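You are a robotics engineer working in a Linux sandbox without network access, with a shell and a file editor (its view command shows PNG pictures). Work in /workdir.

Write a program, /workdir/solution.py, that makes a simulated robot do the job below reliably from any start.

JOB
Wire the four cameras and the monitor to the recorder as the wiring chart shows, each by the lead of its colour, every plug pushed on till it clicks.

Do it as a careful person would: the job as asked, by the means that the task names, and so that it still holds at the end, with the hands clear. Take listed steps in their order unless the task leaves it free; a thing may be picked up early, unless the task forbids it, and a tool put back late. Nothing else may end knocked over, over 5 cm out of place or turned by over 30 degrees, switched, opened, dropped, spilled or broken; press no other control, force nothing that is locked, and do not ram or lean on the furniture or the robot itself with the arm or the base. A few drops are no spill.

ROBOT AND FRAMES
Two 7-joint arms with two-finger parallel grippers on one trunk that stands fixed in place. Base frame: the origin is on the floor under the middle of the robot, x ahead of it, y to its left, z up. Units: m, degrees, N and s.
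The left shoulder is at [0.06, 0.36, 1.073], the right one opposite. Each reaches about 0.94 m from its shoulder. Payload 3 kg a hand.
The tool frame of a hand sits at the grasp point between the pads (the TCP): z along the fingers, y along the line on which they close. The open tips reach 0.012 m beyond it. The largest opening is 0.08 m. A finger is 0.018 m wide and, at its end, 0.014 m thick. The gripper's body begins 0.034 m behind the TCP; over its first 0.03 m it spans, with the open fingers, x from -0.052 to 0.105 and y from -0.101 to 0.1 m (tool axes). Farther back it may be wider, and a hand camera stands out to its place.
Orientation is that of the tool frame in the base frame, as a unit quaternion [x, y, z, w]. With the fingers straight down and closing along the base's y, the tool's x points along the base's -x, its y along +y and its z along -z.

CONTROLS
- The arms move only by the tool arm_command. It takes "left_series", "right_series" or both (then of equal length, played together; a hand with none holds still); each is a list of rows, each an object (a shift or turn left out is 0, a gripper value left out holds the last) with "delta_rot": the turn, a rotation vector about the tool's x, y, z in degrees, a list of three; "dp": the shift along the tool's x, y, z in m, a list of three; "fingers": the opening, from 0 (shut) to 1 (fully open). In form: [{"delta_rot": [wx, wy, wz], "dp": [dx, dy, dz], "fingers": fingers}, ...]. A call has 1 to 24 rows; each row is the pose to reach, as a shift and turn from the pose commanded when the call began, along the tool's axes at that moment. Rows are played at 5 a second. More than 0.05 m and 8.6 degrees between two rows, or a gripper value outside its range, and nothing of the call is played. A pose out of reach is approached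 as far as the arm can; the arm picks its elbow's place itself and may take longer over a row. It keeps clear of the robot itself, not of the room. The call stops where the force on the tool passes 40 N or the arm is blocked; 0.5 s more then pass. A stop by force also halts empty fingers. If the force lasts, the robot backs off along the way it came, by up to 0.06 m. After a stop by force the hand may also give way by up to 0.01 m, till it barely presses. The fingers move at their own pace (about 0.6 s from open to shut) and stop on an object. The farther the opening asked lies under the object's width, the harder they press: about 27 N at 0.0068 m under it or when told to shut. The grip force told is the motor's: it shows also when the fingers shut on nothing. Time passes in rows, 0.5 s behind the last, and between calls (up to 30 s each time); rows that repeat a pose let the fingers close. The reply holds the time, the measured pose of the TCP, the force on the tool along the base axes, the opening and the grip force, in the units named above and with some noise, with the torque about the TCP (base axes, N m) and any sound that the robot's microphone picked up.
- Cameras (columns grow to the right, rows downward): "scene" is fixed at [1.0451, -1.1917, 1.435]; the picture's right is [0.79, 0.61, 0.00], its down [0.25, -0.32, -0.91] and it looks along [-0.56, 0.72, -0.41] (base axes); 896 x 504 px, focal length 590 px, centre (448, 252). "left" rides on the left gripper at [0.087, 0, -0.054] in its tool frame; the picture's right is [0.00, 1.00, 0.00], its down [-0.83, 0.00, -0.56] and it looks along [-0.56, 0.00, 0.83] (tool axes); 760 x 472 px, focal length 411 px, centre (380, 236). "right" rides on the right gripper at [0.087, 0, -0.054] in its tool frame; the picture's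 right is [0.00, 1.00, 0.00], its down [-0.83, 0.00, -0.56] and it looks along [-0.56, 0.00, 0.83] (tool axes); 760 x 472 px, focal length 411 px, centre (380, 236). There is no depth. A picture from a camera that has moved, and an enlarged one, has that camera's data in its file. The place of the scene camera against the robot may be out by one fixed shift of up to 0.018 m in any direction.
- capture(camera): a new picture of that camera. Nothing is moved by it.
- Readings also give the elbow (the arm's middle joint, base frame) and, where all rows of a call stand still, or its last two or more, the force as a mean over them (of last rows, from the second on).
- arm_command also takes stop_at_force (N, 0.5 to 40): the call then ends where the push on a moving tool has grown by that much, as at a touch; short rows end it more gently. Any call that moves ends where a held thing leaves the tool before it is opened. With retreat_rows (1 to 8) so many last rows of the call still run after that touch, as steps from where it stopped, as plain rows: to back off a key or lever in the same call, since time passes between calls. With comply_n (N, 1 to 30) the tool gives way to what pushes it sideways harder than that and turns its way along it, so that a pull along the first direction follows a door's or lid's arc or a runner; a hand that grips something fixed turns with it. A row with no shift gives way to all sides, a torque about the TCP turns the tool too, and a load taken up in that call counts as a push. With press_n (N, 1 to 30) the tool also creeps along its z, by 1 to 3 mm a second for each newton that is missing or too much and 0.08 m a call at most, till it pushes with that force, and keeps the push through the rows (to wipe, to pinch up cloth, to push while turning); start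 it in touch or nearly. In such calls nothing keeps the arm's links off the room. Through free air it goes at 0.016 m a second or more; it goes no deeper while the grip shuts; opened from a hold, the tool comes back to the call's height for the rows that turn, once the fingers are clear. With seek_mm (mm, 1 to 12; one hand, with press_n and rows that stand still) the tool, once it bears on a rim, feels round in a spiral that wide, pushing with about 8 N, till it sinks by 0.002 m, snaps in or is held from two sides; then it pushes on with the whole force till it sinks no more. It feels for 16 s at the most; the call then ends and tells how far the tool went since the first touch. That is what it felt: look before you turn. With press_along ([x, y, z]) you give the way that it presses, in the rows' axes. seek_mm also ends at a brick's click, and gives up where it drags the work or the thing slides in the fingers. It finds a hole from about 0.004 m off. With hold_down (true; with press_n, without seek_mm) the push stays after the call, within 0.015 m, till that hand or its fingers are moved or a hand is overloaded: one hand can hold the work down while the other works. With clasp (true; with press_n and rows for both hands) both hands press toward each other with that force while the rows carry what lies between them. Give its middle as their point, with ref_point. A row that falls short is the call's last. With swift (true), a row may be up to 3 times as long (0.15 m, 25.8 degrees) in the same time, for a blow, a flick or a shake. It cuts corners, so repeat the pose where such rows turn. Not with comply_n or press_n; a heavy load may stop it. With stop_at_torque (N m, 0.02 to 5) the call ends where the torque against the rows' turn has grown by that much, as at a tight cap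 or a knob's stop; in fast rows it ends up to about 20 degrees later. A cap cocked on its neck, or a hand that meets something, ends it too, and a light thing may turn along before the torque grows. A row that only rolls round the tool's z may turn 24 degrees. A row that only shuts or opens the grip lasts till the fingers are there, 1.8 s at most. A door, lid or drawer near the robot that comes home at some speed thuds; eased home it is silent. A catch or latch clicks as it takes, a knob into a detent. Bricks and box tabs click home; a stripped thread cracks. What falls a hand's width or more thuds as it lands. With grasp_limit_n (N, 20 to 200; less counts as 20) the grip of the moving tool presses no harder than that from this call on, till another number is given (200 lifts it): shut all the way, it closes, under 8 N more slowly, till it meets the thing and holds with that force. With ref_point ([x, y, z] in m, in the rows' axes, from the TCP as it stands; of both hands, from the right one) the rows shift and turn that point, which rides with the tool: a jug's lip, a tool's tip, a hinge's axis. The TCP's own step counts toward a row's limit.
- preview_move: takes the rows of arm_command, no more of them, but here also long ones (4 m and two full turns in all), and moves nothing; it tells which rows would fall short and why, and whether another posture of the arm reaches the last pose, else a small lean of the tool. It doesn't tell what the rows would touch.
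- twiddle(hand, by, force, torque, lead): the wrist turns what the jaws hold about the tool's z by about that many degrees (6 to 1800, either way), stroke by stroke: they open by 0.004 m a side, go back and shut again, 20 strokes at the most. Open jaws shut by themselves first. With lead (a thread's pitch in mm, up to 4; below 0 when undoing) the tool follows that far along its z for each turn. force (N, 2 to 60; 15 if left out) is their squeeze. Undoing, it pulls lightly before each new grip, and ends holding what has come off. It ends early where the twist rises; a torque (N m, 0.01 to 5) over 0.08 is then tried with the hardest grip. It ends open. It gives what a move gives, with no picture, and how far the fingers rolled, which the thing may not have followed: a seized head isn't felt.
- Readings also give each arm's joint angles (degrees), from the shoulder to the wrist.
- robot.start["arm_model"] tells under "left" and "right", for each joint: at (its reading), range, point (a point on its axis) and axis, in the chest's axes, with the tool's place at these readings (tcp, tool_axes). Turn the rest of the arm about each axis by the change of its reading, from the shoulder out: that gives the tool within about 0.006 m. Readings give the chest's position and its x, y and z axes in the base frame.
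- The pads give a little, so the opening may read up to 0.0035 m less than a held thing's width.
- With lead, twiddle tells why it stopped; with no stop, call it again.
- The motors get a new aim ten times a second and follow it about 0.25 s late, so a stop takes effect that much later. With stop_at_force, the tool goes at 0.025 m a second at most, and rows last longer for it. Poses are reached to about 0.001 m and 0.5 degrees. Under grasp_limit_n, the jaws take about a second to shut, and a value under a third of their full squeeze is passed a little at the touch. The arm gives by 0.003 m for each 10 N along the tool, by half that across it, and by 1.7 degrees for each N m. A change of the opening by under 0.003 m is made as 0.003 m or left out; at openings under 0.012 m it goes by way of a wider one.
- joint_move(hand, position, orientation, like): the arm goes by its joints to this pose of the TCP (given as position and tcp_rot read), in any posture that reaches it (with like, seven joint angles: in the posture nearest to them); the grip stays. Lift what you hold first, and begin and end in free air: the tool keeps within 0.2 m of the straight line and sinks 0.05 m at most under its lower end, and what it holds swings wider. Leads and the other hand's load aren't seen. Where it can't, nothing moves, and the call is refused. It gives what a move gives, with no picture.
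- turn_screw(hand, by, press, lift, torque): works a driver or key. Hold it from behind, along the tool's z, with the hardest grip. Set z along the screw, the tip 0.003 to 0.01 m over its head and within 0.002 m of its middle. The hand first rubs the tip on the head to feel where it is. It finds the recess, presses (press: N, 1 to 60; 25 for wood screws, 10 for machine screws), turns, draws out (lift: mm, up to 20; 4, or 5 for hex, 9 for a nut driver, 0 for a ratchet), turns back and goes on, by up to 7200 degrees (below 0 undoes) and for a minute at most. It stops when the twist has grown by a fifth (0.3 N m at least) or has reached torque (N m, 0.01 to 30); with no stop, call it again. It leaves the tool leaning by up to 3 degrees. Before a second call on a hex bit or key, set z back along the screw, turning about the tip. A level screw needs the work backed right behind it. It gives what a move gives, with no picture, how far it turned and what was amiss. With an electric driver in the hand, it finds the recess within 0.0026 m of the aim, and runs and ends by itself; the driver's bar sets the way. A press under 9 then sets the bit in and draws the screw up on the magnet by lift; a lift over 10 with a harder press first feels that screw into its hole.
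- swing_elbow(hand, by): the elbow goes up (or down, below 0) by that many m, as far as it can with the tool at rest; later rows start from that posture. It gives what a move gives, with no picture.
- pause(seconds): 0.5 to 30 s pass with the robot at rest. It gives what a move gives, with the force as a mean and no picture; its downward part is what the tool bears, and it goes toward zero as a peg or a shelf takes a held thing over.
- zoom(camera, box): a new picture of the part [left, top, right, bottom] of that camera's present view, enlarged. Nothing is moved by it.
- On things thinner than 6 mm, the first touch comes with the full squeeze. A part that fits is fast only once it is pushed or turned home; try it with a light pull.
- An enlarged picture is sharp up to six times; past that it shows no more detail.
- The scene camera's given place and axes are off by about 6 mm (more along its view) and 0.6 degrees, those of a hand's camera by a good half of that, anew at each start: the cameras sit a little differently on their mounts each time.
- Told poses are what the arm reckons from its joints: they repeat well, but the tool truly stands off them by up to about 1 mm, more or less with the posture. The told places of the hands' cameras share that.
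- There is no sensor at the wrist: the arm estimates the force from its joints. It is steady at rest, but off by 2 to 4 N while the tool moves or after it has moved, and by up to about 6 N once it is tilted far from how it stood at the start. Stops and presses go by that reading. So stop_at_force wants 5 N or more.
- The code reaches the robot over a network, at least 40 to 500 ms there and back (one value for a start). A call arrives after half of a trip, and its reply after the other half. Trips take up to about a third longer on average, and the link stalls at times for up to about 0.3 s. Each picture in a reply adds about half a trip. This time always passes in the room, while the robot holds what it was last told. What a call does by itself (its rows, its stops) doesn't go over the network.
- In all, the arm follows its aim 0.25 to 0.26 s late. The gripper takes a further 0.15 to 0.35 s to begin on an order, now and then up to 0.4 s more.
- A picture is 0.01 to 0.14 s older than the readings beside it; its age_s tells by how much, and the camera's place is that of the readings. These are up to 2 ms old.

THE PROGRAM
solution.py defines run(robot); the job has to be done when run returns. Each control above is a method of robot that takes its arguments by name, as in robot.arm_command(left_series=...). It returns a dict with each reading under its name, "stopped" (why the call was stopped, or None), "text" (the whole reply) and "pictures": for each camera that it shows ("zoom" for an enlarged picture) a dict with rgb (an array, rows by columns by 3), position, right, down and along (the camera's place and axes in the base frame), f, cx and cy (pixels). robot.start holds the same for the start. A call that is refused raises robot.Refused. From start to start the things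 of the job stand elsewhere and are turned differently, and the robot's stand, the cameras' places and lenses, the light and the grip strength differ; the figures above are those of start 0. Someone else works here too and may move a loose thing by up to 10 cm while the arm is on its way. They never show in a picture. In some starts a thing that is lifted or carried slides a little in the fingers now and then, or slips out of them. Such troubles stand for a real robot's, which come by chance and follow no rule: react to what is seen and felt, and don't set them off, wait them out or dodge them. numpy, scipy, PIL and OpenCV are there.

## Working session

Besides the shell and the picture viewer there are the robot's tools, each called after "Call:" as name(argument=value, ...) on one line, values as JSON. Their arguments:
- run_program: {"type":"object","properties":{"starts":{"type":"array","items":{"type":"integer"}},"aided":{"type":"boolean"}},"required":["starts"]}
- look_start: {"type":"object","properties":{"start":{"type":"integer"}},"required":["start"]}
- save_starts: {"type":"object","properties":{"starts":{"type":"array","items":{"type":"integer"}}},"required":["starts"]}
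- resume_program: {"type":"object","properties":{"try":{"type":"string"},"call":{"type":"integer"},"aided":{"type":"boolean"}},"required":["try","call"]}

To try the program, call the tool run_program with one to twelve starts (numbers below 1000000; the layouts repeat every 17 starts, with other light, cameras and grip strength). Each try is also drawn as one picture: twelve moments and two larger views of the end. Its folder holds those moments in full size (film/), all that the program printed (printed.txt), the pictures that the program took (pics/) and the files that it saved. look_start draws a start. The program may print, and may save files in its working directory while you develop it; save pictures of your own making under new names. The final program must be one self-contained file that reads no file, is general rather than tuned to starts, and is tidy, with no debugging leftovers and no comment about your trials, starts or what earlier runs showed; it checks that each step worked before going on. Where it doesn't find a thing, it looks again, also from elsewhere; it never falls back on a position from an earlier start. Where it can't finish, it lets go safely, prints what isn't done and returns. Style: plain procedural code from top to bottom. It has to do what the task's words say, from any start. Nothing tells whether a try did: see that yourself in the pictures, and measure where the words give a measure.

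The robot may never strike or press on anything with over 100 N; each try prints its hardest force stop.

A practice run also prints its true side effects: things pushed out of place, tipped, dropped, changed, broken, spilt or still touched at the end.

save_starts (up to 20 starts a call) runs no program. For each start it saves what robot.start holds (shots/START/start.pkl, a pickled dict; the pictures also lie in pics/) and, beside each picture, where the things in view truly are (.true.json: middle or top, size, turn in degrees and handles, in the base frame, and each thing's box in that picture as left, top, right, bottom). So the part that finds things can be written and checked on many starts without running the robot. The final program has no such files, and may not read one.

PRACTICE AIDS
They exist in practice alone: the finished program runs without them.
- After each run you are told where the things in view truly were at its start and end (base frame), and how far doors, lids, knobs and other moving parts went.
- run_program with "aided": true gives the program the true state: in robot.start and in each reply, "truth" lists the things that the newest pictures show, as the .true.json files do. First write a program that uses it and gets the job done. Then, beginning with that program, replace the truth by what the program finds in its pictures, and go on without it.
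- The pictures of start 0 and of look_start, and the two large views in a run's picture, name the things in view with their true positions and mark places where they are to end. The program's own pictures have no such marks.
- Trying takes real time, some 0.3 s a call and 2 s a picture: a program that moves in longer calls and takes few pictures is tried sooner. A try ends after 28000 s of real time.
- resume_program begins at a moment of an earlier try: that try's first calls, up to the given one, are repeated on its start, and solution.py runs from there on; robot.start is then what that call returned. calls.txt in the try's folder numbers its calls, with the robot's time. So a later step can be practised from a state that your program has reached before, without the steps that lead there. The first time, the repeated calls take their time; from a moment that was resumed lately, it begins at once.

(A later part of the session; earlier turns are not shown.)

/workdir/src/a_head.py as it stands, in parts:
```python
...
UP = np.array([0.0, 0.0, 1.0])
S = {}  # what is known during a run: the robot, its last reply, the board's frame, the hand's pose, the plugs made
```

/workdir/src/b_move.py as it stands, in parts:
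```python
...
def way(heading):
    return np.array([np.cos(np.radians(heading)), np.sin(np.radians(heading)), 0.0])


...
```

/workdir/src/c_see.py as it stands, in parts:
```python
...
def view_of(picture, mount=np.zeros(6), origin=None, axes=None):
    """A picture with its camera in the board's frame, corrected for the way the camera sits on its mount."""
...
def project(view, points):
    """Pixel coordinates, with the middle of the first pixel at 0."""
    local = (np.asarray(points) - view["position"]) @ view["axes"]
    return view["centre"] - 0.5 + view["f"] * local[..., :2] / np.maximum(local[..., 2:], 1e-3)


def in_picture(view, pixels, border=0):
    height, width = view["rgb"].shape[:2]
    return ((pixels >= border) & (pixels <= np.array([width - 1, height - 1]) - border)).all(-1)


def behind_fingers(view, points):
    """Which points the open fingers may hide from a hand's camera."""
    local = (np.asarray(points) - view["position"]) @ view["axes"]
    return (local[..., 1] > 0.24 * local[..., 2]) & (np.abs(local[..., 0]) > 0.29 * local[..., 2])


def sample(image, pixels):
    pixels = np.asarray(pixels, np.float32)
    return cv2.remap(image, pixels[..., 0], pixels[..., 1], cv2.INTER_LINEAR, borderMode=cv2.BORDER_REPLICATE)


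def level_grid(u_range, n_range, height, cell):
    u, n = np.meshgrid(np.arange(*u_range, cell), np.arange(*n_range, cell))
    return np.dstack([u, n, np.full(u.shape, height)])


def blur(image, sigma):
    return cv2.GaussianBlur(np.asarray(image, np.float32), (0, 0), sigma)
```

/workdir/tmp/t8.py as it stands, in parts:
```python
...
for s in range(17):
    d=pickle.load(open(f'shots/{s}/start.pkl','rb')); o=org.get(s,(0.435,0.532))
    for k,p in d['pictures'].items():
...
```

Call:
run_program(starts=[21,20], aided=true)

```text
start 21: the program ran to its end; ended at 72 s after 55 calls; force stops 0; side effects: none; picture: runs/006_start21/film.png
truly, at the start (base frame, m): yellow patch lead middle [0.723, -0.111, 0.743]; yellow patch plug middle [0.535, -0.016, 0.748], turned 87.0 degrees; yellow patch plug middle [0.909, -0.208, 0.748], turned 150.0 degrees; blue patch lead middle [0.689, -0.014, 0.743]; blue patch plug middle [0.545, 0.139, 0.748], turned -7.0 degrees; blue patch plug middle [0.841, -0.158, 0.749], turned 62.0 degrees; red patch lead middle [0.603, -0.192, 0.743]; red patch plug middle [0.448, -0.05, 0.748], turned 38.0 degrees; red patch plug middle [0.757, -0.334, 0.748], turned 38.0 degrees; green patch lead middle [0.718, -0.076, 0.745]; green patch plug middle [0.615, 0.105, 0.748], turned 6.0 degrees; green patch plug middle [0.81, -0.264, 0.748], turned 37.0 degrees; white patch lead middle [0.524, -0.066, 0.743]; white patch plug middle [0.382, 0.088, 0.748], turned 35.0 degrees; white patch plug middle [0.666, -0.221, 0.748], turned 36.0 degrees; wiring chart middle [0.844, 0.277, 0.873], turned -46.0 degrees
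truly, at the end (base frame, m): yellow patch lead middle [0.723, -0.111, 0.743]; yellow patch plug middle [0.535, -0.016, 0.748], turned 87.0 degrees; yellow patch plug middle [0.909, -0.208, 0.748], turned 150.0 degrees; blue patch lead middle [0.689, -0.014, 0.743]; blue patch plug middle [0.545, 0.139, 0.748], turned -7.0 degrees; blue patch plug middle [0.841, -0.158, 0.749], turned 62.0 degrees; red patch lead middle [0.603, -0.192, 0.743]; red patch plug middle [0.448, -0.05, 0.748], turned 38.0 degrees; red patch plug middle [0.757, -0.334, 0.748], turned 38.0 degrees; green patch lead middle [0.718, -0.076, 0.745]; green patch plug middle [0.615, 0.105, 0.748], turned 6.0 degrees; green patch plug middle [0.81, -0.264, 0.748], turned 37.0 degrees; white patch lead middle [0.524, -0.066, 0.743]; white patch plug middle [0.382, 0.088, 0.748], turned 35.0 degrees; white patch plug middle [0.666, -0.221, 0.748], turned 36.0 degrees
3], 'corners': [[0.557, -0.028, 0.748], [0.887, -0.196, 0.747], [0.887, -0.196, 0.747], [0.557, -0.028, 0.748]], 'top_z': 0.748}, {'name': 'yellow patch plug', 'centre': [0.535, -0.016, 0.748], 'size': [0.015, 0.017, 0.05], 'yaw': 87.0, 'tilt': 90, 'foot_top_z': [0.74, 0.755]}, {'name': 'yellow patch plug', 'centre': [0.909, -0.208, 0.748], 'size': [0.015, 0.017, 0.05], 'yaw': 150.0, 'tilt': 90, 'foot_top_z': [0.74, 0.755]}, {'name': 'blue patch lead', 'centre': [0.689, -0.014, 0.743], 'corners': [[0.561, 0.12, 0.748], [0.822, -0.142, 0.748], [0.822, -0.142, 0.748], [0.561, 0.12, 0.748]], 'top_z': 0.748}, {'name': 'blue patch plug', 'centre': [0.545, 0.139, 0.748], 'size': [0.015, 0.017, 0.05], 'yaw': -7.0, 'tilt': 90, 'foot_top_z': [0.74, 0.755]}, {'name': 'blue patch plug', 'centre': [0.841, -0.158, 0.749], 'size': [0.015, 0.017, 0.05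], 'yaw': 62.0, 'tilt': 93, 'foot_top_z': [0.738, 0.759]}, {'name': 'red patch lead', 'centre': [0.603, -0.192, 0.743], 'corners': [[0.466, -0.067, 0.748], [0.739, -0.318, 0.748], [0.739, -0.318, 0.748], [0.466, -0.067, 0.748]], 'top_z': 0.748}, {'name': 'red patch plug', 'centre': [0.448, -0.05, 0.748], 'size': [0.015, 0.017, 0.05], 'yaw': 38.0, 'tilt': 90, 'foot_top_z': [0.74, 0.755]}, {'name': 'red patch plug', 'centre': [0.757, -0.334, 0.748], 'size': [0.015, 0.017, 0.05], 'yaw': 38.0, 'tilt': 90, 'foot_top_z': [0.74, 0.755]}, {'name': 'green patch lead', 'centre': [0.718, -0.076, 0.745], 'corners': [[0.797, -0.243, 0.748], [0.797, -0.243, 0.748], [0.631, 0.085, 0.748], [0.631, 0.085, 0.748]], 'top_z': 0.748}, {'name': 'green patch plug', 'centre': [0.615, 0.105, 0.748], 'size': [0.015, 0.017, 0.05], 'yaw': 6.0, 'tilt': 90, 'foot_top_z': [0.74, 0.755]}, {'name': 'green patch plug', 'centre': [0.81, -0.264, 0.748], 'size': [0.015, 0.017, 0.05], 'yaw': 37.0, 'tilt': 90, 'foot_top_z': [0.74, 0.755]}, {'name': 'white patch lead', 'centre': [0.524, -0.066, 0.743], 'corners': [[0.649, -0.202, 0.748], [0.649, -0.202, 0.748], [0.399, 0.07, 0.748], [0.399, 0.07, 0.748]], 'top_z': 0.748}, {'name': 'white patch plug', 'centre': [0.382, 0.088, 0.748], 'size': [0.015, 0.017, 0.05], 'yaw': 35.0, 'tilt': 90, 'foot_top_z': [0.74, 0.755]}, {'name': 'white patch plug', 'centre': [0.666, -0.221, 0.748], 'size': [0.015, 0.017, 0.05], 'yaw': 36.0, 'tilt': 90, 'foot_top_z': [0.74, 0.755]}, {'name': 'red cap', 'centre': [0.882, -0.397, 0.747], 'size': [0.05, 0.05, 0.014], 'yaw': 135.0, 'tilt': 0, 'foot_top_z': [0.74, 0.753]}], 'pictures': {}}

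start 20: the program ran to its end; ended at 74 s after 53 calls; force stops 0; side effects: none; picture: runs/006_start20/film.png
truly, at the start (base frame, m): yellow patch lead middle [0.718, -0.133, 0.745]; yellow patch plug middle [0.577, -0.094, 0.751], turned 135.0 degrees; yellow patch plug middle [0.819, -0.307, 0.748], turned -151.0 degrees; blue patch lead middle [0.68, 0.016, 0.743]; blue patch plug middle [0.548, 0.179, 0.748], turned 62.0 degrees; blue patch plug middle [0.813, -0.147, 0.748], turned 59.0 degrees; red patch lead middle [0.608, -0.102, 0.744]; red patch plug middle [0.424, 0.0, 0.748], turned -101.0 degrees; red patch plug middle [0.791, -0.204, 0.748], turned 6.0 degrees; green patch lead middle [0.578, 0.013, 0.744]; green patch plug middle [0.408, 0.132, 0.748], turned 67.0 degrees; green patch plug middle [0.766, -0.066, 0.748], turned -78.0 degrees; white patch lead middle [0.485, -0.034, 0.743]; white patch plug middle [0.341, 0.119, 0.748], turned 34.0 degrees; white patch plug middle [0.629, -0.186, 0.748], turned 38.0 degrees; wiring chart middle [0.886, 0.25, 0.873], turned -43.0 degrees
truly, at the end (base frame, m): yellow patch lead middle [0.718, -0.133, 0.745]; yellow patch plug middle [0.577, -0.094, 0.751], turned 135.0 degrees; yellow patch plug middle [0.819, -0.307, 0.748], turned -151.0 degrees; blue patch lead middle [0.68, 0.016, 0.743]; blue patch plug middle [0.548, 0.179, 0.748], turned 62.0 degrees; blue patch plug middle [0.813, -0.147, 0.748], turned 59.0 degrees; red patch lead middle [0.608, -0.102, 0.744]; red patch plug middle [0.424, 0.0, 0.748], turned -101.0 degrees; red patch plug middle [0.791, -0.204, 0.748], turned 6.0 degrees; green patch lead middle [0.578, 0.013, 0.744]; green patch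 plug middle [0.408, 0.132, 0.748], turned 67.0 degrees; green patch plug middle [0.766, -0.066, 0.748], turned -78.0 degrees; white patch lead middle [0.485, -0.034, 0.743]; white patch plug middle [0.341, 0.119, 0.748], turned 34.0 degrees; white patch plug middle [0.629, -0.186, 0.748], turned 38.0 degrees
orners': [[0.595, -0.076, 0.751], [0.807, -0.285, 0.748], [0.807, -0.285, 0.748], [0.649, -0.04, 0.746]], 'top_z': 0.751}, {'name': 'yellow patch plug', 'centre': [0.577, -0.094, 0.751], 'size': [0.015, 0.017, 0.05], 'yaw': 135.0, 'tilt': 90, 'foot_top_z': [0.74, 0.762]}, {'name': 'yellow patch plug', 'centre': [0.819, -0.307, 0.748], 'size': [0.015, 0.017, 0.05], 'yaw': -151.0, 'tilt': 90, 'foot_top_z': [0.736, 0.759]}, {'name': 'blue patch lead', 'centre': [0.68, 0.016, 0.743], 'corners': [[0.797, -0.127, 0.748], [0.797, -0.127, 0.748], [0.564, 0.16, 0.748], [0.564, 0.16, 0.748]], 'top_z': 0.748}, {'name': 'blue patch plug', 'centre': [0.548, 0.179, 0.748], 'size': [0.015, 0.017, 0.05], 'yaw': 62.0, 'tilt': 90, 'foot_top_z': [0.74, 0.755]}, {'name': 'blue patch plug', 'centre': [0.813, -0.147, 0.748], 'size': [0.015, 0.017, 0.05], 'yaw': 59.0, 'tilt': 90, 'foot_top_z': [0.74, 0.755]}, {'name': 'red patch lead', 'centre': [0.608, -0.102, 0.744], 'corners': [[0.446, -0.012, 0.748], [0.769, -0.192, 0.748], [0.769, -0.192, 0.748], [0.446, -0.012, 0.748]], 'top_z': 0.749}, {'name': 'red patch plug', 'centre': [0.424, 0.0, 0.748], 'size': [0.015, 0.017, 0.05], 'yaw': -101.0, 'tilt': 89, 'foot_top_z': [0.739, 0.757]}, {'name': 'red patch plug', 'centre': [0.791, -0.204, 0.748], 'size': [0.015, 0.017, 0.05], 'yaw': 6.0, 'tilt': 90, 'foot_top_z': [0.74, 0.755]}, {'name': 'green patch lead', 'centre': [0.578, 0.013, 0.744], 'corners': [[0.429, 0.119, 0.748], [0.742, -0.063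, 0.748], [0.742, -0.063, 0.748], [0.429, 0.119, 0.748]], 'top_z': 0.749}, {'name': 'green patch plug', 'centre': [0.408, 0.132, 0.748], 'size': [0.015, 0.017, 0.05], 'yaw': 67.0, 'tilt': 90, 'foot_top_z': [0.74, 0.755]}, {'name': 'green patch plug', 'centre': [0.766, -0.066, 0.748], 'size': [0.015, 0.017, 0.05], 'yaw': -78.0, 'tilt': 89, 'foot_top_z': [0.739, 0.757]}, {'name': 'white patch lead', 'centre': [0.485, -0.034, 0.743], 'corners': [[0.612, -0.168, 0.748], [0.612, -0.168, 0.748], [0.358, 0.1, 0.748], [0.358, 0.1, 0.748]], 'top_z': 0.748}, {'name': 'white patch plug', 'centre': [0.341, 0.119, 0.748], 'size': [0.015, 0.017, 0.05], 'yaw': 34.0, 'tilt': 90, 'foot_top_z': [0.74, 0.755]}, {'name': 'white patch plug', 'centre': [0.629, -0.186, 0.748], 'size': [0.015, 0.017, 0.05], 'yaw': 38.0, 'tilt': 90, 'foot_top_z': [0.74, 0.755]}, {'name': 'silver filter', 'centre': [0.914, -0.295, 0.751], 'size': [0.05, 0.05, 0.022], 'yaw': 135.0, 'tilt': 0, 'foot_top_z': [0.74, 0.762]}], 'pictures': {}}
```

```bash
cd /workdir; ls runs
```

```text
002_start0
003_start0
004_start0
005_start21
005_start28
006_start20
006_start21
```

```bash
cd /workdir; for s in 21 20; do cut -c1-420 runs/006_start$s/printed.txt | sed 's/np.float64//g'; done; cat > tmp/lg.py <<'E'
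import pickle,glob,sys
SRC=''.join(open(f).read() for f in sorted(glob.glob('/workdir/src/[a-z]_*.py')))
exec(SRC)
def load(run):
    L=pickle.load(open(f'/workdir/runs/{run}/log.pkl','rb'))
    for e in L: e['pic']['rgb']=cv2.imdecode(e['png'],1)
    return L
def use(e):
    S.update(origin=e['origin'],axes=e['axes'],mount=e['mount'],at=e['at'],made=e.get('made',{}),yaw=np.degrees(np.arctan2(e['axes'][1,0],e['axes'][0,0])))
    return view_of(e['pic'],e['mount'] if e['camera']=='right' else np.zeros(6))
def tb(P): return S['axes'].T@(np.array(P)-S['origin'])
def truth_plugs(T):
    out=[]
    for t in T or []:
        if t['name'].endswith('patch plug'):
            c=t['name'].split()[0]; ld=[x for x in T if x['name']==c+' patch lead']
            P=tb(t['centre']); a=None
            if ld:
                e=min([tb(x) for x in ld[0]['corners']],key=lambda x:np.linalg.norm(x-P)); a=np.degrees(np.arctan2((P-e)[1],(P-e)[0]))
            out.append((c,P,a,t.get('tilt')))
    return out
def tile(ims,cols,out='tmp/a.png',scale=1):
    H=max(i.shape[0] for i in ims); W=max(i.shape[1] for i in ims); rows=(len(ims)+cols-1)//cols
    M=np.zeros((rows*H,cols*W,3),np.uint8)
    for k,i in enumerate(ims): M[k//cols*H:k//cols*H+i.shape[0],k%cols*W:k%cols*W+i.shape[1]]=i if i.ndim==3 else i[...,None]
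    cv2.imwrite('/workdir/'+out,cv2.resize(M,None,fx=scale,fy=scale,interpolation=cv2.INTER_AREA)[:,:,::-1])
E
python - <<'E'
exec(open('tmp/lg.py').read())
L=load('006_start21')
print([(i,e['camera'],e['box']) for i,e in enumerate(L)])
tile([e['pic']['rgb'] for e in L[-3:]],2)
E
```

```text
guess [(-0.32, [0.69, 0.075, 0.74], -42.5), (-2.18, [0.735, 0.425, 0.74], -90.0)]
guess [(-0.15, [0.69, 0.065, 0.74], -42.5), (-2.26, [0.725, 0.115, 0.74], -57.5)]
adjust [5] 0.08 0.1 [-0.3 -0.4  0.5] [0.03 0.2  0.09] [0.6851 0.0666 0.7404] -44.87
adjust [5, 5] 0.17 0.33 [-0.2 -0.8  0.9] [-0.19  0.22  0.1 ] [0.6849 0.0668 0.7408] -44.9
adjust [5, 5, 5] 0.18 0.55 [ 0.6 -2.3  1.7] [-0.28  0.25  0.14] [0.6844 0.0674 0.7393] -45.01
adjust [5, 5, 5, 3] 0.23 0.61 [ 1.  -2.1  1.6] [-0.28  0.15  0.21] [0.6844 0.0674 0.7395] -45.13
adjust [5, 5, 5, 3, 5] 0.28 0.58 [ 1.7 -1.7  1.4] [-0.24 -0.01  0.29] [0.6845 0.0675 0.7398] -45.21
adjust [5, 5, 5, 3, 5, 5] 0.27 0.79 [ 1.5 -1.6  1.2] [-0.19  0.01  0.28] [0.6844 0.0673 0.7398] -45.21
adjust [5, 5, 5, 3, 5, 5, 7] 0.24 0.72 [ 1.4 -1.6  1.2] [-0.19  0.03  0.25] [0.6844 0.0673 0.7397] -45.17
adjust [5, 5, 5, 3, 5, 5, 7, 5] 0.23 0.79 [ 1.3 -1.7  1.2] [-0.2   0.05  0.24] [0.6845 0.0673 0.7397] -45.14
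adjust [7, 5, 5, 3, 5, 5, 7, 5] 0.24 0.75 [ 1.4 -1.7  1.2] [-0.21  0.02  0.24] [0.6845 0.0673 0.7397] -45.14
True 27.8
True
white [-0.22797751 -0.19982696  0.00826504] 178.50668466983186 True [19.5, 26.4, 40.8, 121.3, -37.7, 47.4, -47.6]
red [-0.08360087 -0.25037781  0.00826504] 181.77983875306523 True [-4.7, 16.3, 47.2, 136.9, -38.4, 37.1, -63.5]
yellow [-0.04633826 -0.16472445  0.00826504] 196.53280204548332 True [-5.8, 29.3, 46.9, 121.9, -47.5, 42.9, -78.0]
blue [ 0.27015462 -0.04796722  0.00926504] 5.04235416523627 False [10.1, 72.3, 13.8, 28.7, -9.6, 85.5, 30.9]
red [ 0.33566794 -0.23165175  0.00826504] 3.509722374878282 True [-4.9, 47.9, 5.4, 74.1, 2.8, 65.8, 39.0]
{'stopped': None, 'text': 'right hand would fall short: row 1 (row 1: the arm is stretched; short by 0.035 m and 14.0 degrees; no clear posture reaches the last pose from here)', 'right hand would fall short': 'row 1 (row 1: the arm is stretched; short by 0.035 m and 14.0 degrees; no clear posture reaches the last pose from here)', 'truth': [{'name': 'yellow patch lead', 'centre': [0.723, -0.111, 0.743], 'corners': [
{'stopped': None, 'text': 'every row is in reach', 'every row is in reach': '', 'truth': [{'name': 'yellow patch lead', 'centre': [0.723, -0.111, 0.743], 'corners': [[0.557, -0.028, 0.748], [0.887, -0.196, 0.747], [0.887, -0.196, 0.747], [0.557, -0.028, 0.748]], 'top_z': 0.748}, {'name': 'yellow patch plug', 'centre': [0.535, -0.016, 0.748], 'size': [0.015, 0.017, 0.05], 'yaw': 87.0, 'tilt': 90, 'foot_top_z': [0.74, 
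{'stopped': None, 'text': 'right hand would fall short: row 4 (row 4: joint 2, 7 at its end (1 is at the shoulder); short by 0.039 m and 12.0 degrees; another posture of the arm reaches the last pose)', 'right hand would fall short': 'row 4 (row 4: joint 2, 7 at its end (1 is at the shoulder); short by 0.039 m and 12.0 degrees; another posture of the arm reaches the last pose)', 'truth': [{'name': 'yellow patch lead'
guess [(0.0, [0.65, 0.11, 0.74], -42.5), (-1.93, [0.34, 0.25, 0.74], -12.5)]
guess [(-0.12, [0.65, 0.105, 0.74], -42.5), (-2.92, [0.815, 0.49, 0.74], -127.5)]
adjust [5] 0.1 0.12 [ 0.   0.5 -0.4] [-0.03 -0.1  -0.3 ] [0.6502 0.1052 0.7396] -44.9
adjust [5, 5] 0.22 0.5 [ 3.6 -0.4 -2.9] [ 0.29  0.07 -0.46] [0.6454 0.1062 0.7391] -44.66
adjust [5, 5, 4] 0.54 1.6 [ 4.7  3.3 -3.8] [ 0.88 -0.67 -0.04] [0.6467 0.1047 0.741 ] -45.31
adjust [5, 5, 4, 3] 0.5 1.83 [ 3.5  2.8 -3.5] [ 0.87 -0.41 -0.18] [0.6467 0.1046 0.7406] -45.04
adjust [5, 5, 4, 3, 5] 0.41 1.61 [ 3.8  2.2 -3.5] [ 0.74 -0.39 -0.09] [0.6463 0.1049 0.7405] -45.25
adjust [5, 5, 4, 3, 5, 5] 0.56 1.45 [ 5.3  0.9 -3.1] [ 0.34 -0.63  0.1 ] [0.6462 0.1053 0.7405] -45.37
adjust [5, 5, 4, 3, 5, 5, 7] 0.43 1.41 [ 4.3  0.8 -3.1] [ 0.35 -0.41 -0.08] [0.6463 0.1052 0.7404] -45.2
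adjust [5, 5, 4, 3, 5, 5, 7, 5] 0.46 1.5 [ 2.9  0.9 -3.1] [ 0.37 -0.15 -0.25] [0.6465 0.105  0.7404] -44.91
adjust [7, 5, 4, 3, 5, 5, 7, 5] 0.47 1.45 [ 3.1  0.8 -3.1] [ 0.33 -0.17 -0.25] [0.6465 0.105  0.7404] -44.91
True 28.5
True
white [-0.2262258  -0.20575301  0.00757669] 176.72667356305948 True [25.8, 27.3, 40.0, 119.2, -35.6, 49.2, -42.9]
blue [-0.12197316 -0.01712537  0.00757669] 175.0074112291358 True [29.3, 52.4, 33.3, 75.3, -39.3, 65.8, -59.1]
yellow [ 0.09129126 -0.19000766  0.01057669] 269.90650368292376 True [-35.2, 32.0, 58.1, 130.1, -46.8, 30.9, -167.9]
green [ 0.20538569 -0.03675146  0.00757669] 37.78148733402201 False [18.7, 72.9, 10.0, 26.7, -7.4, 89.2, 14.6]
red [ 0.32051356 -0.1168425   0.00757669] 16.296044016958497 True [10.0, 64.4, -2.1, 44.0, 8.2, 79.8, 35.7]
{'stopped': None, 'text': 'right hand would fall short: row 1 (row 1: the arm is stretched; short by 0.004 m and 2.0 degrees; no clear posture reaches the last pose from here; it does with the tool turned by [0.0, -30.0, -4.0] degrees about the base axes)', 'right hand would fall short': 'row 1 (row 1: the arm is stretched; short by 0.004 m and 2.0 degrees; no clear posture reaches the last pose from here; it does wi
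{'stopped': None, 'text': 'every row is in reach', 'every row is in reach': '', 'truth': [{'name': 'yellow patch lead', 'centre': [0.718, -0.133, 0.745], 'corners': [[0.595, -0.076, 0.751], [0.807, -0.285, 0.748], [0.807, -0.285, 0.748], [0.649, -0.04, 0.746]], 'top_z': 0.751}, {'name': 'yellow patch plug', 'centre': [0.577, -0.094, 0.751], 'size': [0.015, 0.017, 0.05], 'yaw': 135.0, 'tilt': 90, 'foot_top_z': [0.74, 
{'stopped': None, 'text': 'right hand would fall short: row 4 (row 4: joint 2, 7 at its end (1 is at the shoulder); short by 0.048 m and 18.0 degrees; another posture of the arm reaches the last pose)', 'right hand would fall short': 'row 4 (row 4: joint 2, 7 at its end (1 is at the shoulder); short by 0.048 m and 18.0 degrees; another posture of the arm reaches the last pose)', 'truth': [{'name': 'yellow patch lead'
[(0, 'right', None), (1, 'right', None), (2, 'right', None), (3, 'right', None), (4, 'right', None), (5, 'right', None), (6, 'right', None), (7, 'right', None), (8, 'right', None), (9, 'right', None), (10, 'right', [0, 0, 420, 261]), (11, 'right', [340, 0, 760, 261]), (12, 'right', None), (13, 'right', None), (14, 'right', None), (15, 'right', None), (16, 'right', None), (17, 'right', None), (18, 'right', None), (19, 'right', None), (20, 'right', None), (21, 'left', [230, 130, 530, 316]), (22, 'left', [230, 130, 530, 316]), (23, 'left', [230, 130, 530, 316])]
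```

View /workdir/tmp/a.png

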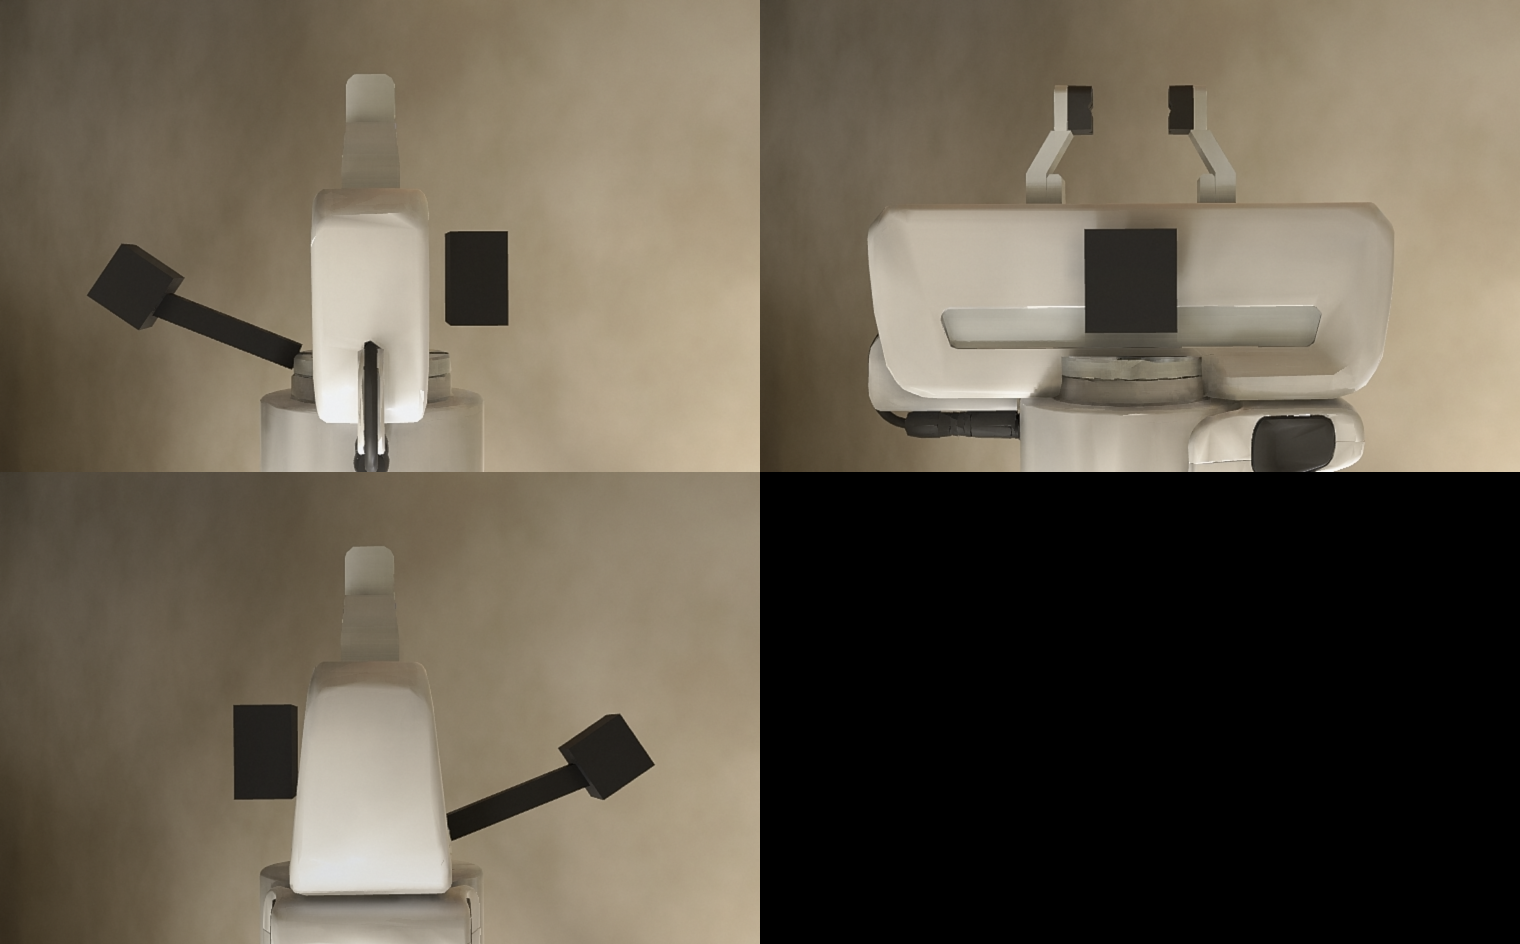

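```bash
cd /workdir; python - <<'E'
exec(open('tmp/lg.py').read())
ims=[]
for run in ('006_start21','006_start20'):
    L=load(run)
    for e in L[12:]:
        if e['camera']!='right': continue
        v=use(e); P=truth_plugs(e['truth']) 
        c,p,a,_=min(P,key=lambda x:np.linalg.norm(x[1][:2]-(e['at'][:2]-(0.03 if e['at'][2]>0.1 else 0)*way(e['at'][3])[:2])))
        if a is None: a=e['at'][3]
        s,t=np.meshgrid(np.arange(-0.05,0.04,0.0002),np.arange(-0.02,0.02,0.0002))
        G=p+s[...,None]*way(a)+t[...,None]*way(a+90)
        im=sample(v['rgb'],project(v,G)).copy()
        for x in range(0,450,50): cv2.line(im,(x,0),(x,14 if x!=250 else 40),(255,0,255),1)
        cv2.line(im,(0,100),(10,100),(255,0,255),1); cv2.line(im,(440,100),(450,100),(255,0,255),1)
        cv2.putText(im,'%.2f'%e['at'][2],(3,195),0,0.5,(255,0,255)); ims.append(im)
tile(ims,4)
E
```

```text
(no output)
```

View /workdir/tmp/a.png

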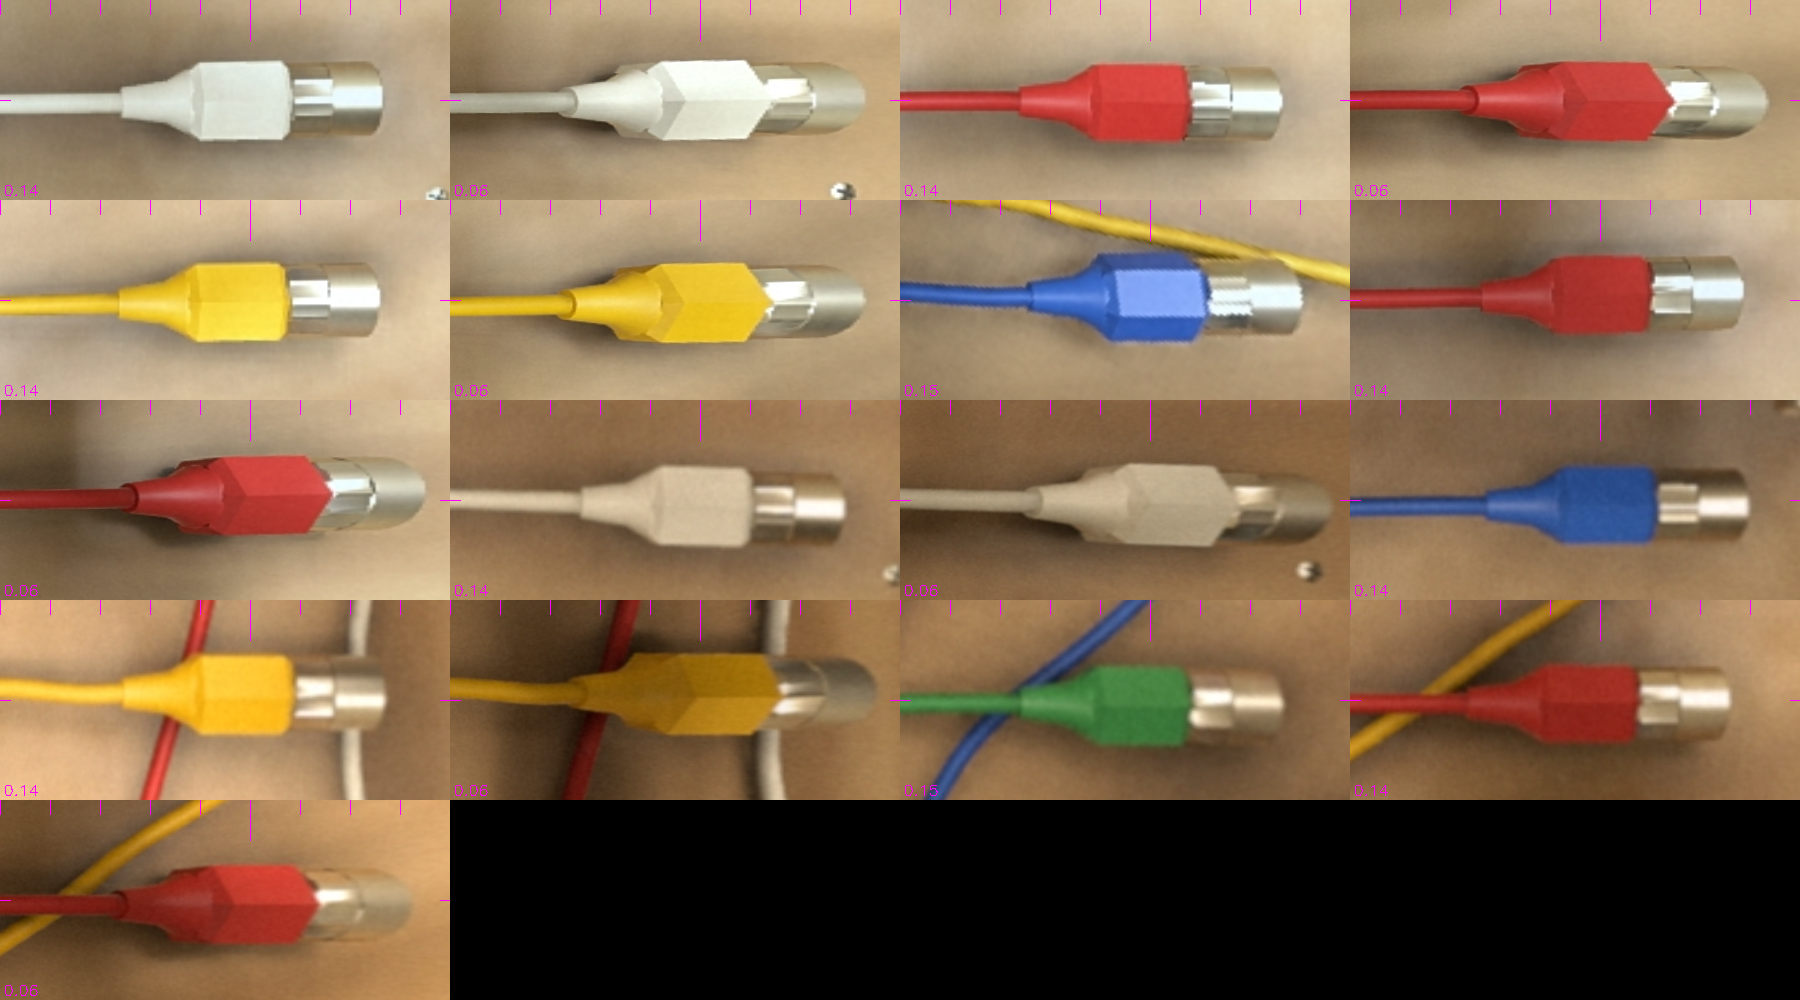

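```bash
cd /workdir; cat > src/e_plugs.py <<'E'
# ---------------------------------------------------------------------------------------------------------- the leads

def ramp(value, low, high):
    return np.clip((value - low) / (high - low), 0.0, 1.0).astype(np.float32)


def colour_maps(view):
    """For each lead's colour, how surely each pixel has it. Colours are judged against the wood around them."""
    if "maps" not in view:
        log = np.log(blur(view["rgb"], 0.6) + 8.0)
        spots = project(view, level_grid((-0.3, 0.42), (-0.27, -0.01), 0.0, 0.004))
        tones = sample(log, spots)[in_picture(view, spots)]
        tones = tones if len(tones) > 50 else log[::8, ::8].reshape(-1, 3)
        wood = np.median(tones[tones[:, 0] >= np.percentile(tones[:, 0], 30)], 0)
        apart = log - wood
        bare = ((np.abs(np.diff(apart)).max(-1) < 0.16) & (np.abs(apart[..., 1] + 0.1) < 0.45)).astype(np.float32)
        small = cv2.resize(np.dstack([apart * bare[..., None], bare]), None, fx=0.125, fy=0.125,
                           interpolation=cv2.INTER_AREA)
        around = cv2.resize(blur(small, 4.0), log.shape[1::-1])
        red, green, blue = np.moveaxis(apart - around[..., :3] / (around[..., 3:] + 0.02), -1, 0)
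        rg, gb = red - green, green - blue
        lit = ramp(np.maximum(np.maximum(red, green), blue), -1.3, -0.9)
        view["maps"] = {
            "red": lit * ramp(rg, 0.3, 0.7),
            "green": lit * ramp(-rg, 0.35, 0.75) * ramp(gb, -0.3, -0.1),
            "blue": lit * ramp(-gb, 0.45, 0.75) * ramp(-rg, 0.25, 0.45),
            "yellow": lit * ramp(gb, 0.25, 0.6) * ramp(-np.abs(rg), -0.45, -0.3) * ramp(green, -0.7, -0.4),
            "white": ramp(blue + 0.6 * np.minimum(blue - red, 0.4), 0.25, 0.6) * ramp(rg + gb, -1.1, -0.8)
            * ramp(green, -0.3, -0.1)}
    return view["maps"]


E
cat >> tmp/lg.py <<'E'
PAL=dict(red=(255,0,0),green=(0,200,0),blue=(0,80,255),yellow=(255,220,0),white=(255,255,255))
def paint(maps): return np.clip(sum(maps[c][...,None]*np.array(PAL[c]) for c in PAL),0,255).astype(np.uint8)
E
python - <<'E'
exec(open('tmp/lg.py').read())
ims=[]
for run,ks in (('006_start21',(9,11,13,18)),('006_start20',(10,11,13,16))):
    L=load(run)
    for k in ks:
        v=use(L[k]); ims+=[v['rgb'],paint(colour_maps(v))]
tile(ims,4,scale=0.6)
E
```

```text
(no output)
```

View /workdir/tmp/a.png

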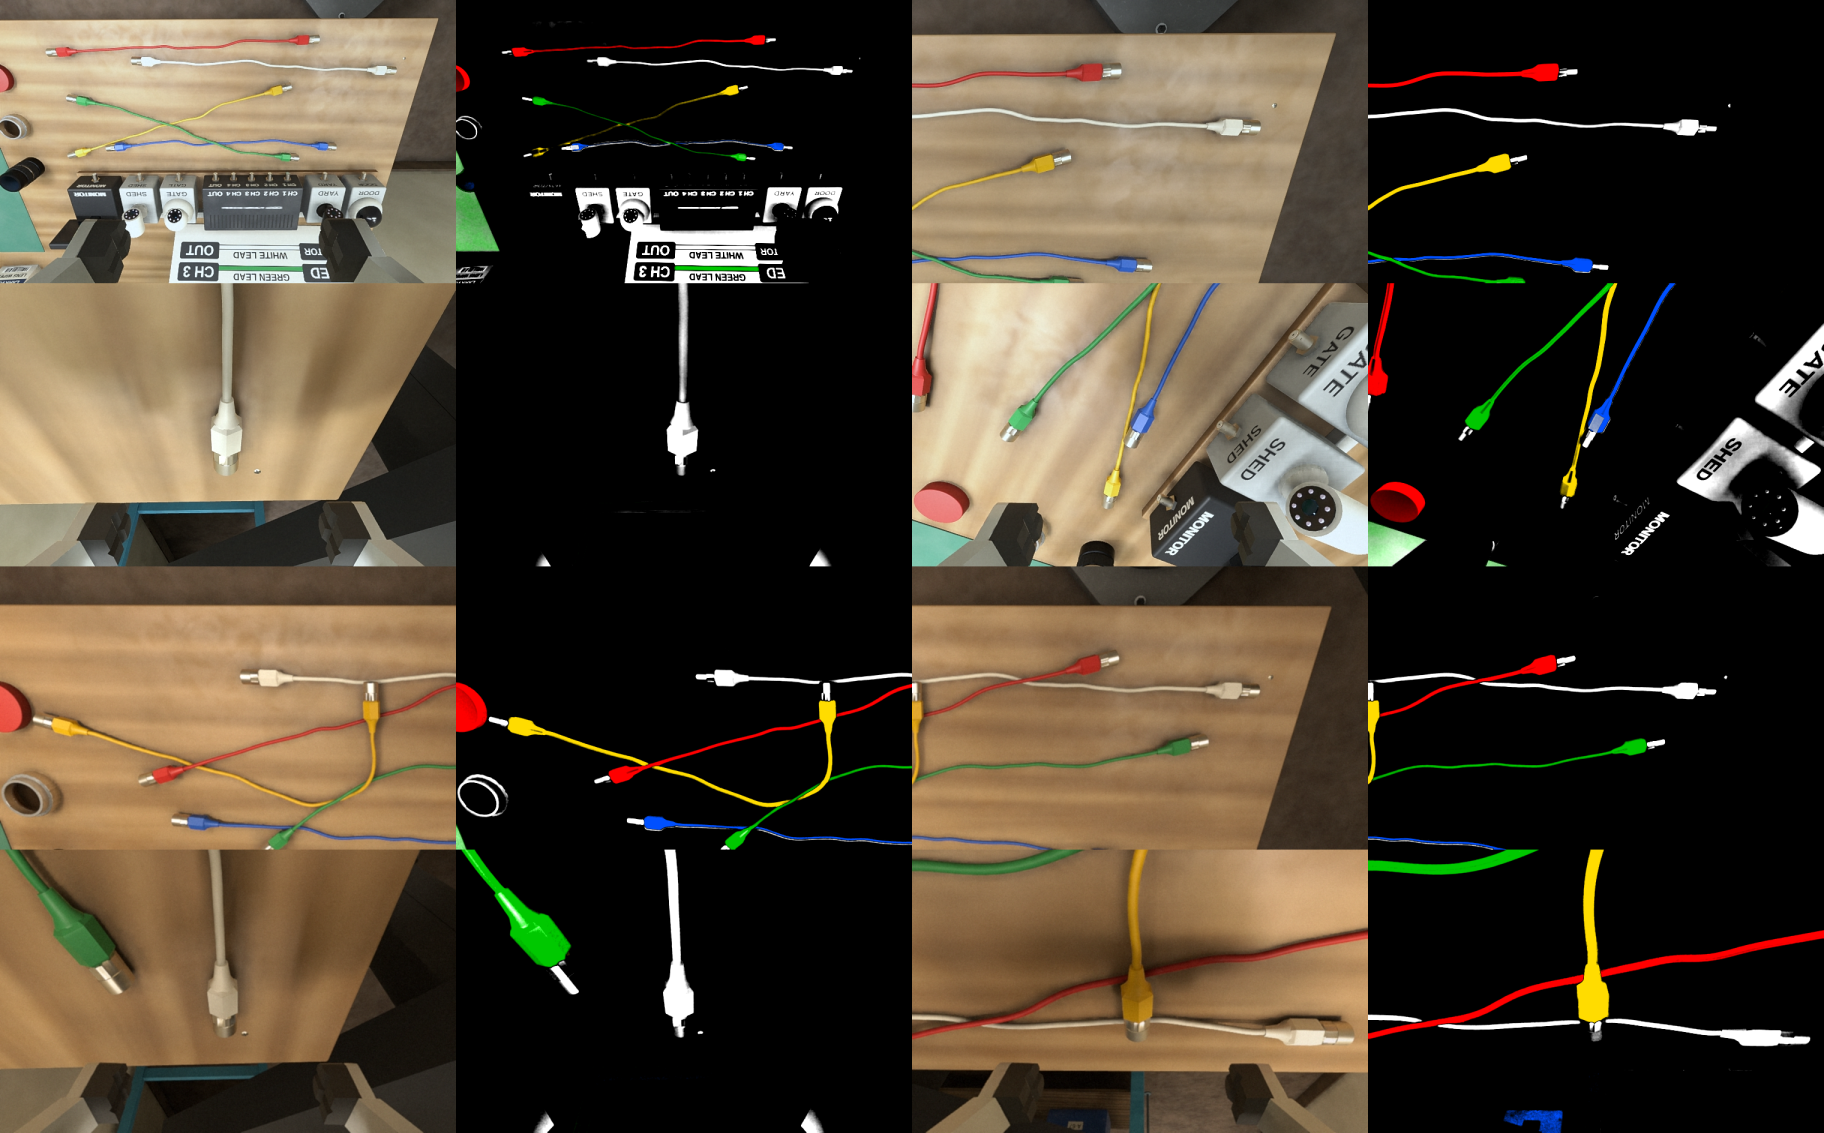

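```bash
cd /workdir; cat > tmp/t9.py <<'E'
exec(open('tmp/lg.py').read().replace("exec(SRC)","exec(SRC.replace('        lit = ramp(','        view[\"f3\"]=np.dstack([rg,gb,green,blue,log[...,0]-log[...,2]])\\n        lit = ramp('))"))
import json
org={3:(0.385,0.532),12:(0.385,0.532),6:(0.335,0.582),14:(0.335,0.582)}
U=np.array([1,-1,0])/2**.5; N=np.array([1,1,0])/2**.5
V=[]
for s in range(17):
    d=pickle.load(open(f'shots/{s}/start.pkl','rb')); o=org.get(s,(0.435,0.532))
    S.update(origin=o[0]*U+o[1]*N+UP*0.74,axes=np.stack([U,N,UP],1))
    for k in ('left','right'):
        V.append((view_of(d['pictures'][k]),truth_plugs(json.load(open(f'shots/{s}/pics/000_{k}.true.json'))['things'])))
for run in ('006_start21','006_start20'):
    for e in load(run)[9:]:
        if e['camera']=='right': v=use(e); V.append((v,truth_plugs(e['truth'])))
D={c:[] for c in list(PAL)+['wood']}
for v,P in V:
    m=colour_maps(v)
    for c,p,a,_ in P:
        q=project(v,p)
        if a is None or not in_picture(v,q,25) or behind_fingers(v,p): continue
        g=project(v,p+np.arange(-0.011,0.004,0.001)[:,None,None]*way(a)+np.arange(-0.004,0.0041,0.001)[None,:,None]*way(a+90))
        f=sample(m[c],g)
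        for off in [(0,0)]:
            F=np.dstack([sample(v['f3'][...,i].astype(np.float32),g) for i in range(5)]).reshape(-1,5); D[c].append(np.r_[np.median(F,0),f.mean(),sample(m['white'],g).mean()])
    G=level_grid((-0.28,0.4),(-0.28,-0.01),0,0.01); g=project(v,G); ok=in_picture(v,g,5)&~behind_fingers(v,G)
    lead=cv2.dilate(sum(m.values()),np.ones((15,15))); ok&=sample(lead,g)<0.9
    D['wood']+=list(np.dstack([sample(v['f3'][...,i].astype(np.float32),g) for i in range(5)]+[sample(m['yellow'],g),sample(m['white'],g)])[ok])
for c in D:
    print(c,len(D[c]),'rg gb green blue absRB own white'); print(np.round(np.percentile(D[c],[0.1,3,10,50,90,97,99.9],axis=0).T,2))
E
python tmp/t9.py
```

```text
red 36 rg gb green blue absRB own white
[[ 0.45  0.46  0.63  0.84  1.01  1.02  1.05]
 [-0.24 -0.23 -0.22 -0.17 -0.09 -0.06 -0.06]
 [-0.94 -0.92 -0.9  -0.73 -0.5  -0.42 -0.37]
 [-0.85 -0.85 -0.82 -0.55 -0.29 -0.19 -0.16]
 [ 0.77  0.83  0.88  1.2   1.41  1.44  1.48]
 [ 0.48  0.51  0.66  0.98  1.    1.    1.  ]
 [ 0.    0.    0.    0.    0.    0.    0.  ]]
green 46 rg gb green blue absRB own white
[[-0.93 -0.91 -0.88 -0.79 -0.56 -0.48 -0.2 ]
 [-0.25 -0.01  0.05  0.23  0.32  0.36  0.37]
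 [-0.46 -0.4  -0.11  0.07  0.2   0.26  0.35]
 [-0.72 -0.68 -0.37 -0.14  0.16  0.23  0.25]
 [-0.26 -0.24 -0.19 -0.02  0.12  0.25  0.37]
 [ 0.04  0.41  0.59  0.9   1.    1.    1.  ]
 [ 0.    0.    0.    0.06  0.33  0.5   0.52]]
blue 50 rg gb green blue absRB own white
[[-0.73 -0.71 -0.66 -0.55 -0.3  -0.04  0.01]
 [-0.89 -0.87 -0.85 -0.79 -0.56 -0.09  0.  ]
 [-0.83 -0.7  -0.57 -0.28 -0.03  0.07  0.11]
 [-0.2  -0.1   0.23  0.52  0.67  0.71  0.73]
 [-1.12 -1.05 -1.01 -0.76 -0.35  0.35  0.6 ]
 [ 0.02  0.13  0.38  0.92  1.    1.    1.  ]
 [ 0.    0.    0.    0.    0.17  0.34  0.51]]
yellow 51 rg gb green blue absRB own white
[[-0.22 -0.2  -0.16 -0.01  0.07  0.09  0.13]
 [-0.    0.1   0.36  0.82  1.27  1.43  1.68]
 [-0.38 -0.35  0.05  0.25  0.36  0.37  0.38]
 [-1.46 -1.24 -1.13 -0.65 -0.04  0.22  0.25]
 [ 0.37  0.49  0.81  1.32  1.84  1.97  2.17]
 [ 0.01  0.08  0.4   0.8   1.    1.    1.  ]
 [ 0.    0.    0.    0.    0.04  0.18  0.36]]
white 39 rg gb green blue absRB own white
[[-0.3  -0.24 -0.23 -0.18 -0.13 -0.12 -0.09]
 [-0.34 -0.33 -0.31 -0.23 -0.14 -0.14 -0.13]
 [-0.01  0.24  0.32  0.39  0.49  0.54  0.56]
 [ 0.14  0.42  0.52  0.63  0.76  0.8   0.82]
 [-0.09 -0.04 -0.01  0.08  0.28  0.29  0.3 ]
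 [ 0.19  0.67  0.73  0.97  1.    1.    1.  ]
 [ 0.19  0.67  0.73  0.97  1.    1.    1.  ]]
wood 36871 rg gb green blue absRB own white
[[-0.6  -0.04 -0.02  0.    0.02  0.03  0.49]
 [-0.58 -0.03 -0.02  0.    0.03  0.05  0.36]
 [-0.78 -0.12 -0.06  0.02  0.09  0.12  0.22]
 [-0.95 -0.14 -0.08  0.02  0.1   0.13  0.3 ]
 [-0.34  0.28  0.35  0.55  0.67  0.72  1.02]
 [ 0.    0.    0.    0.    0.    0.    0.34]
 [ 0.    0.    0.    0.    0.    0.    0.24]]
```

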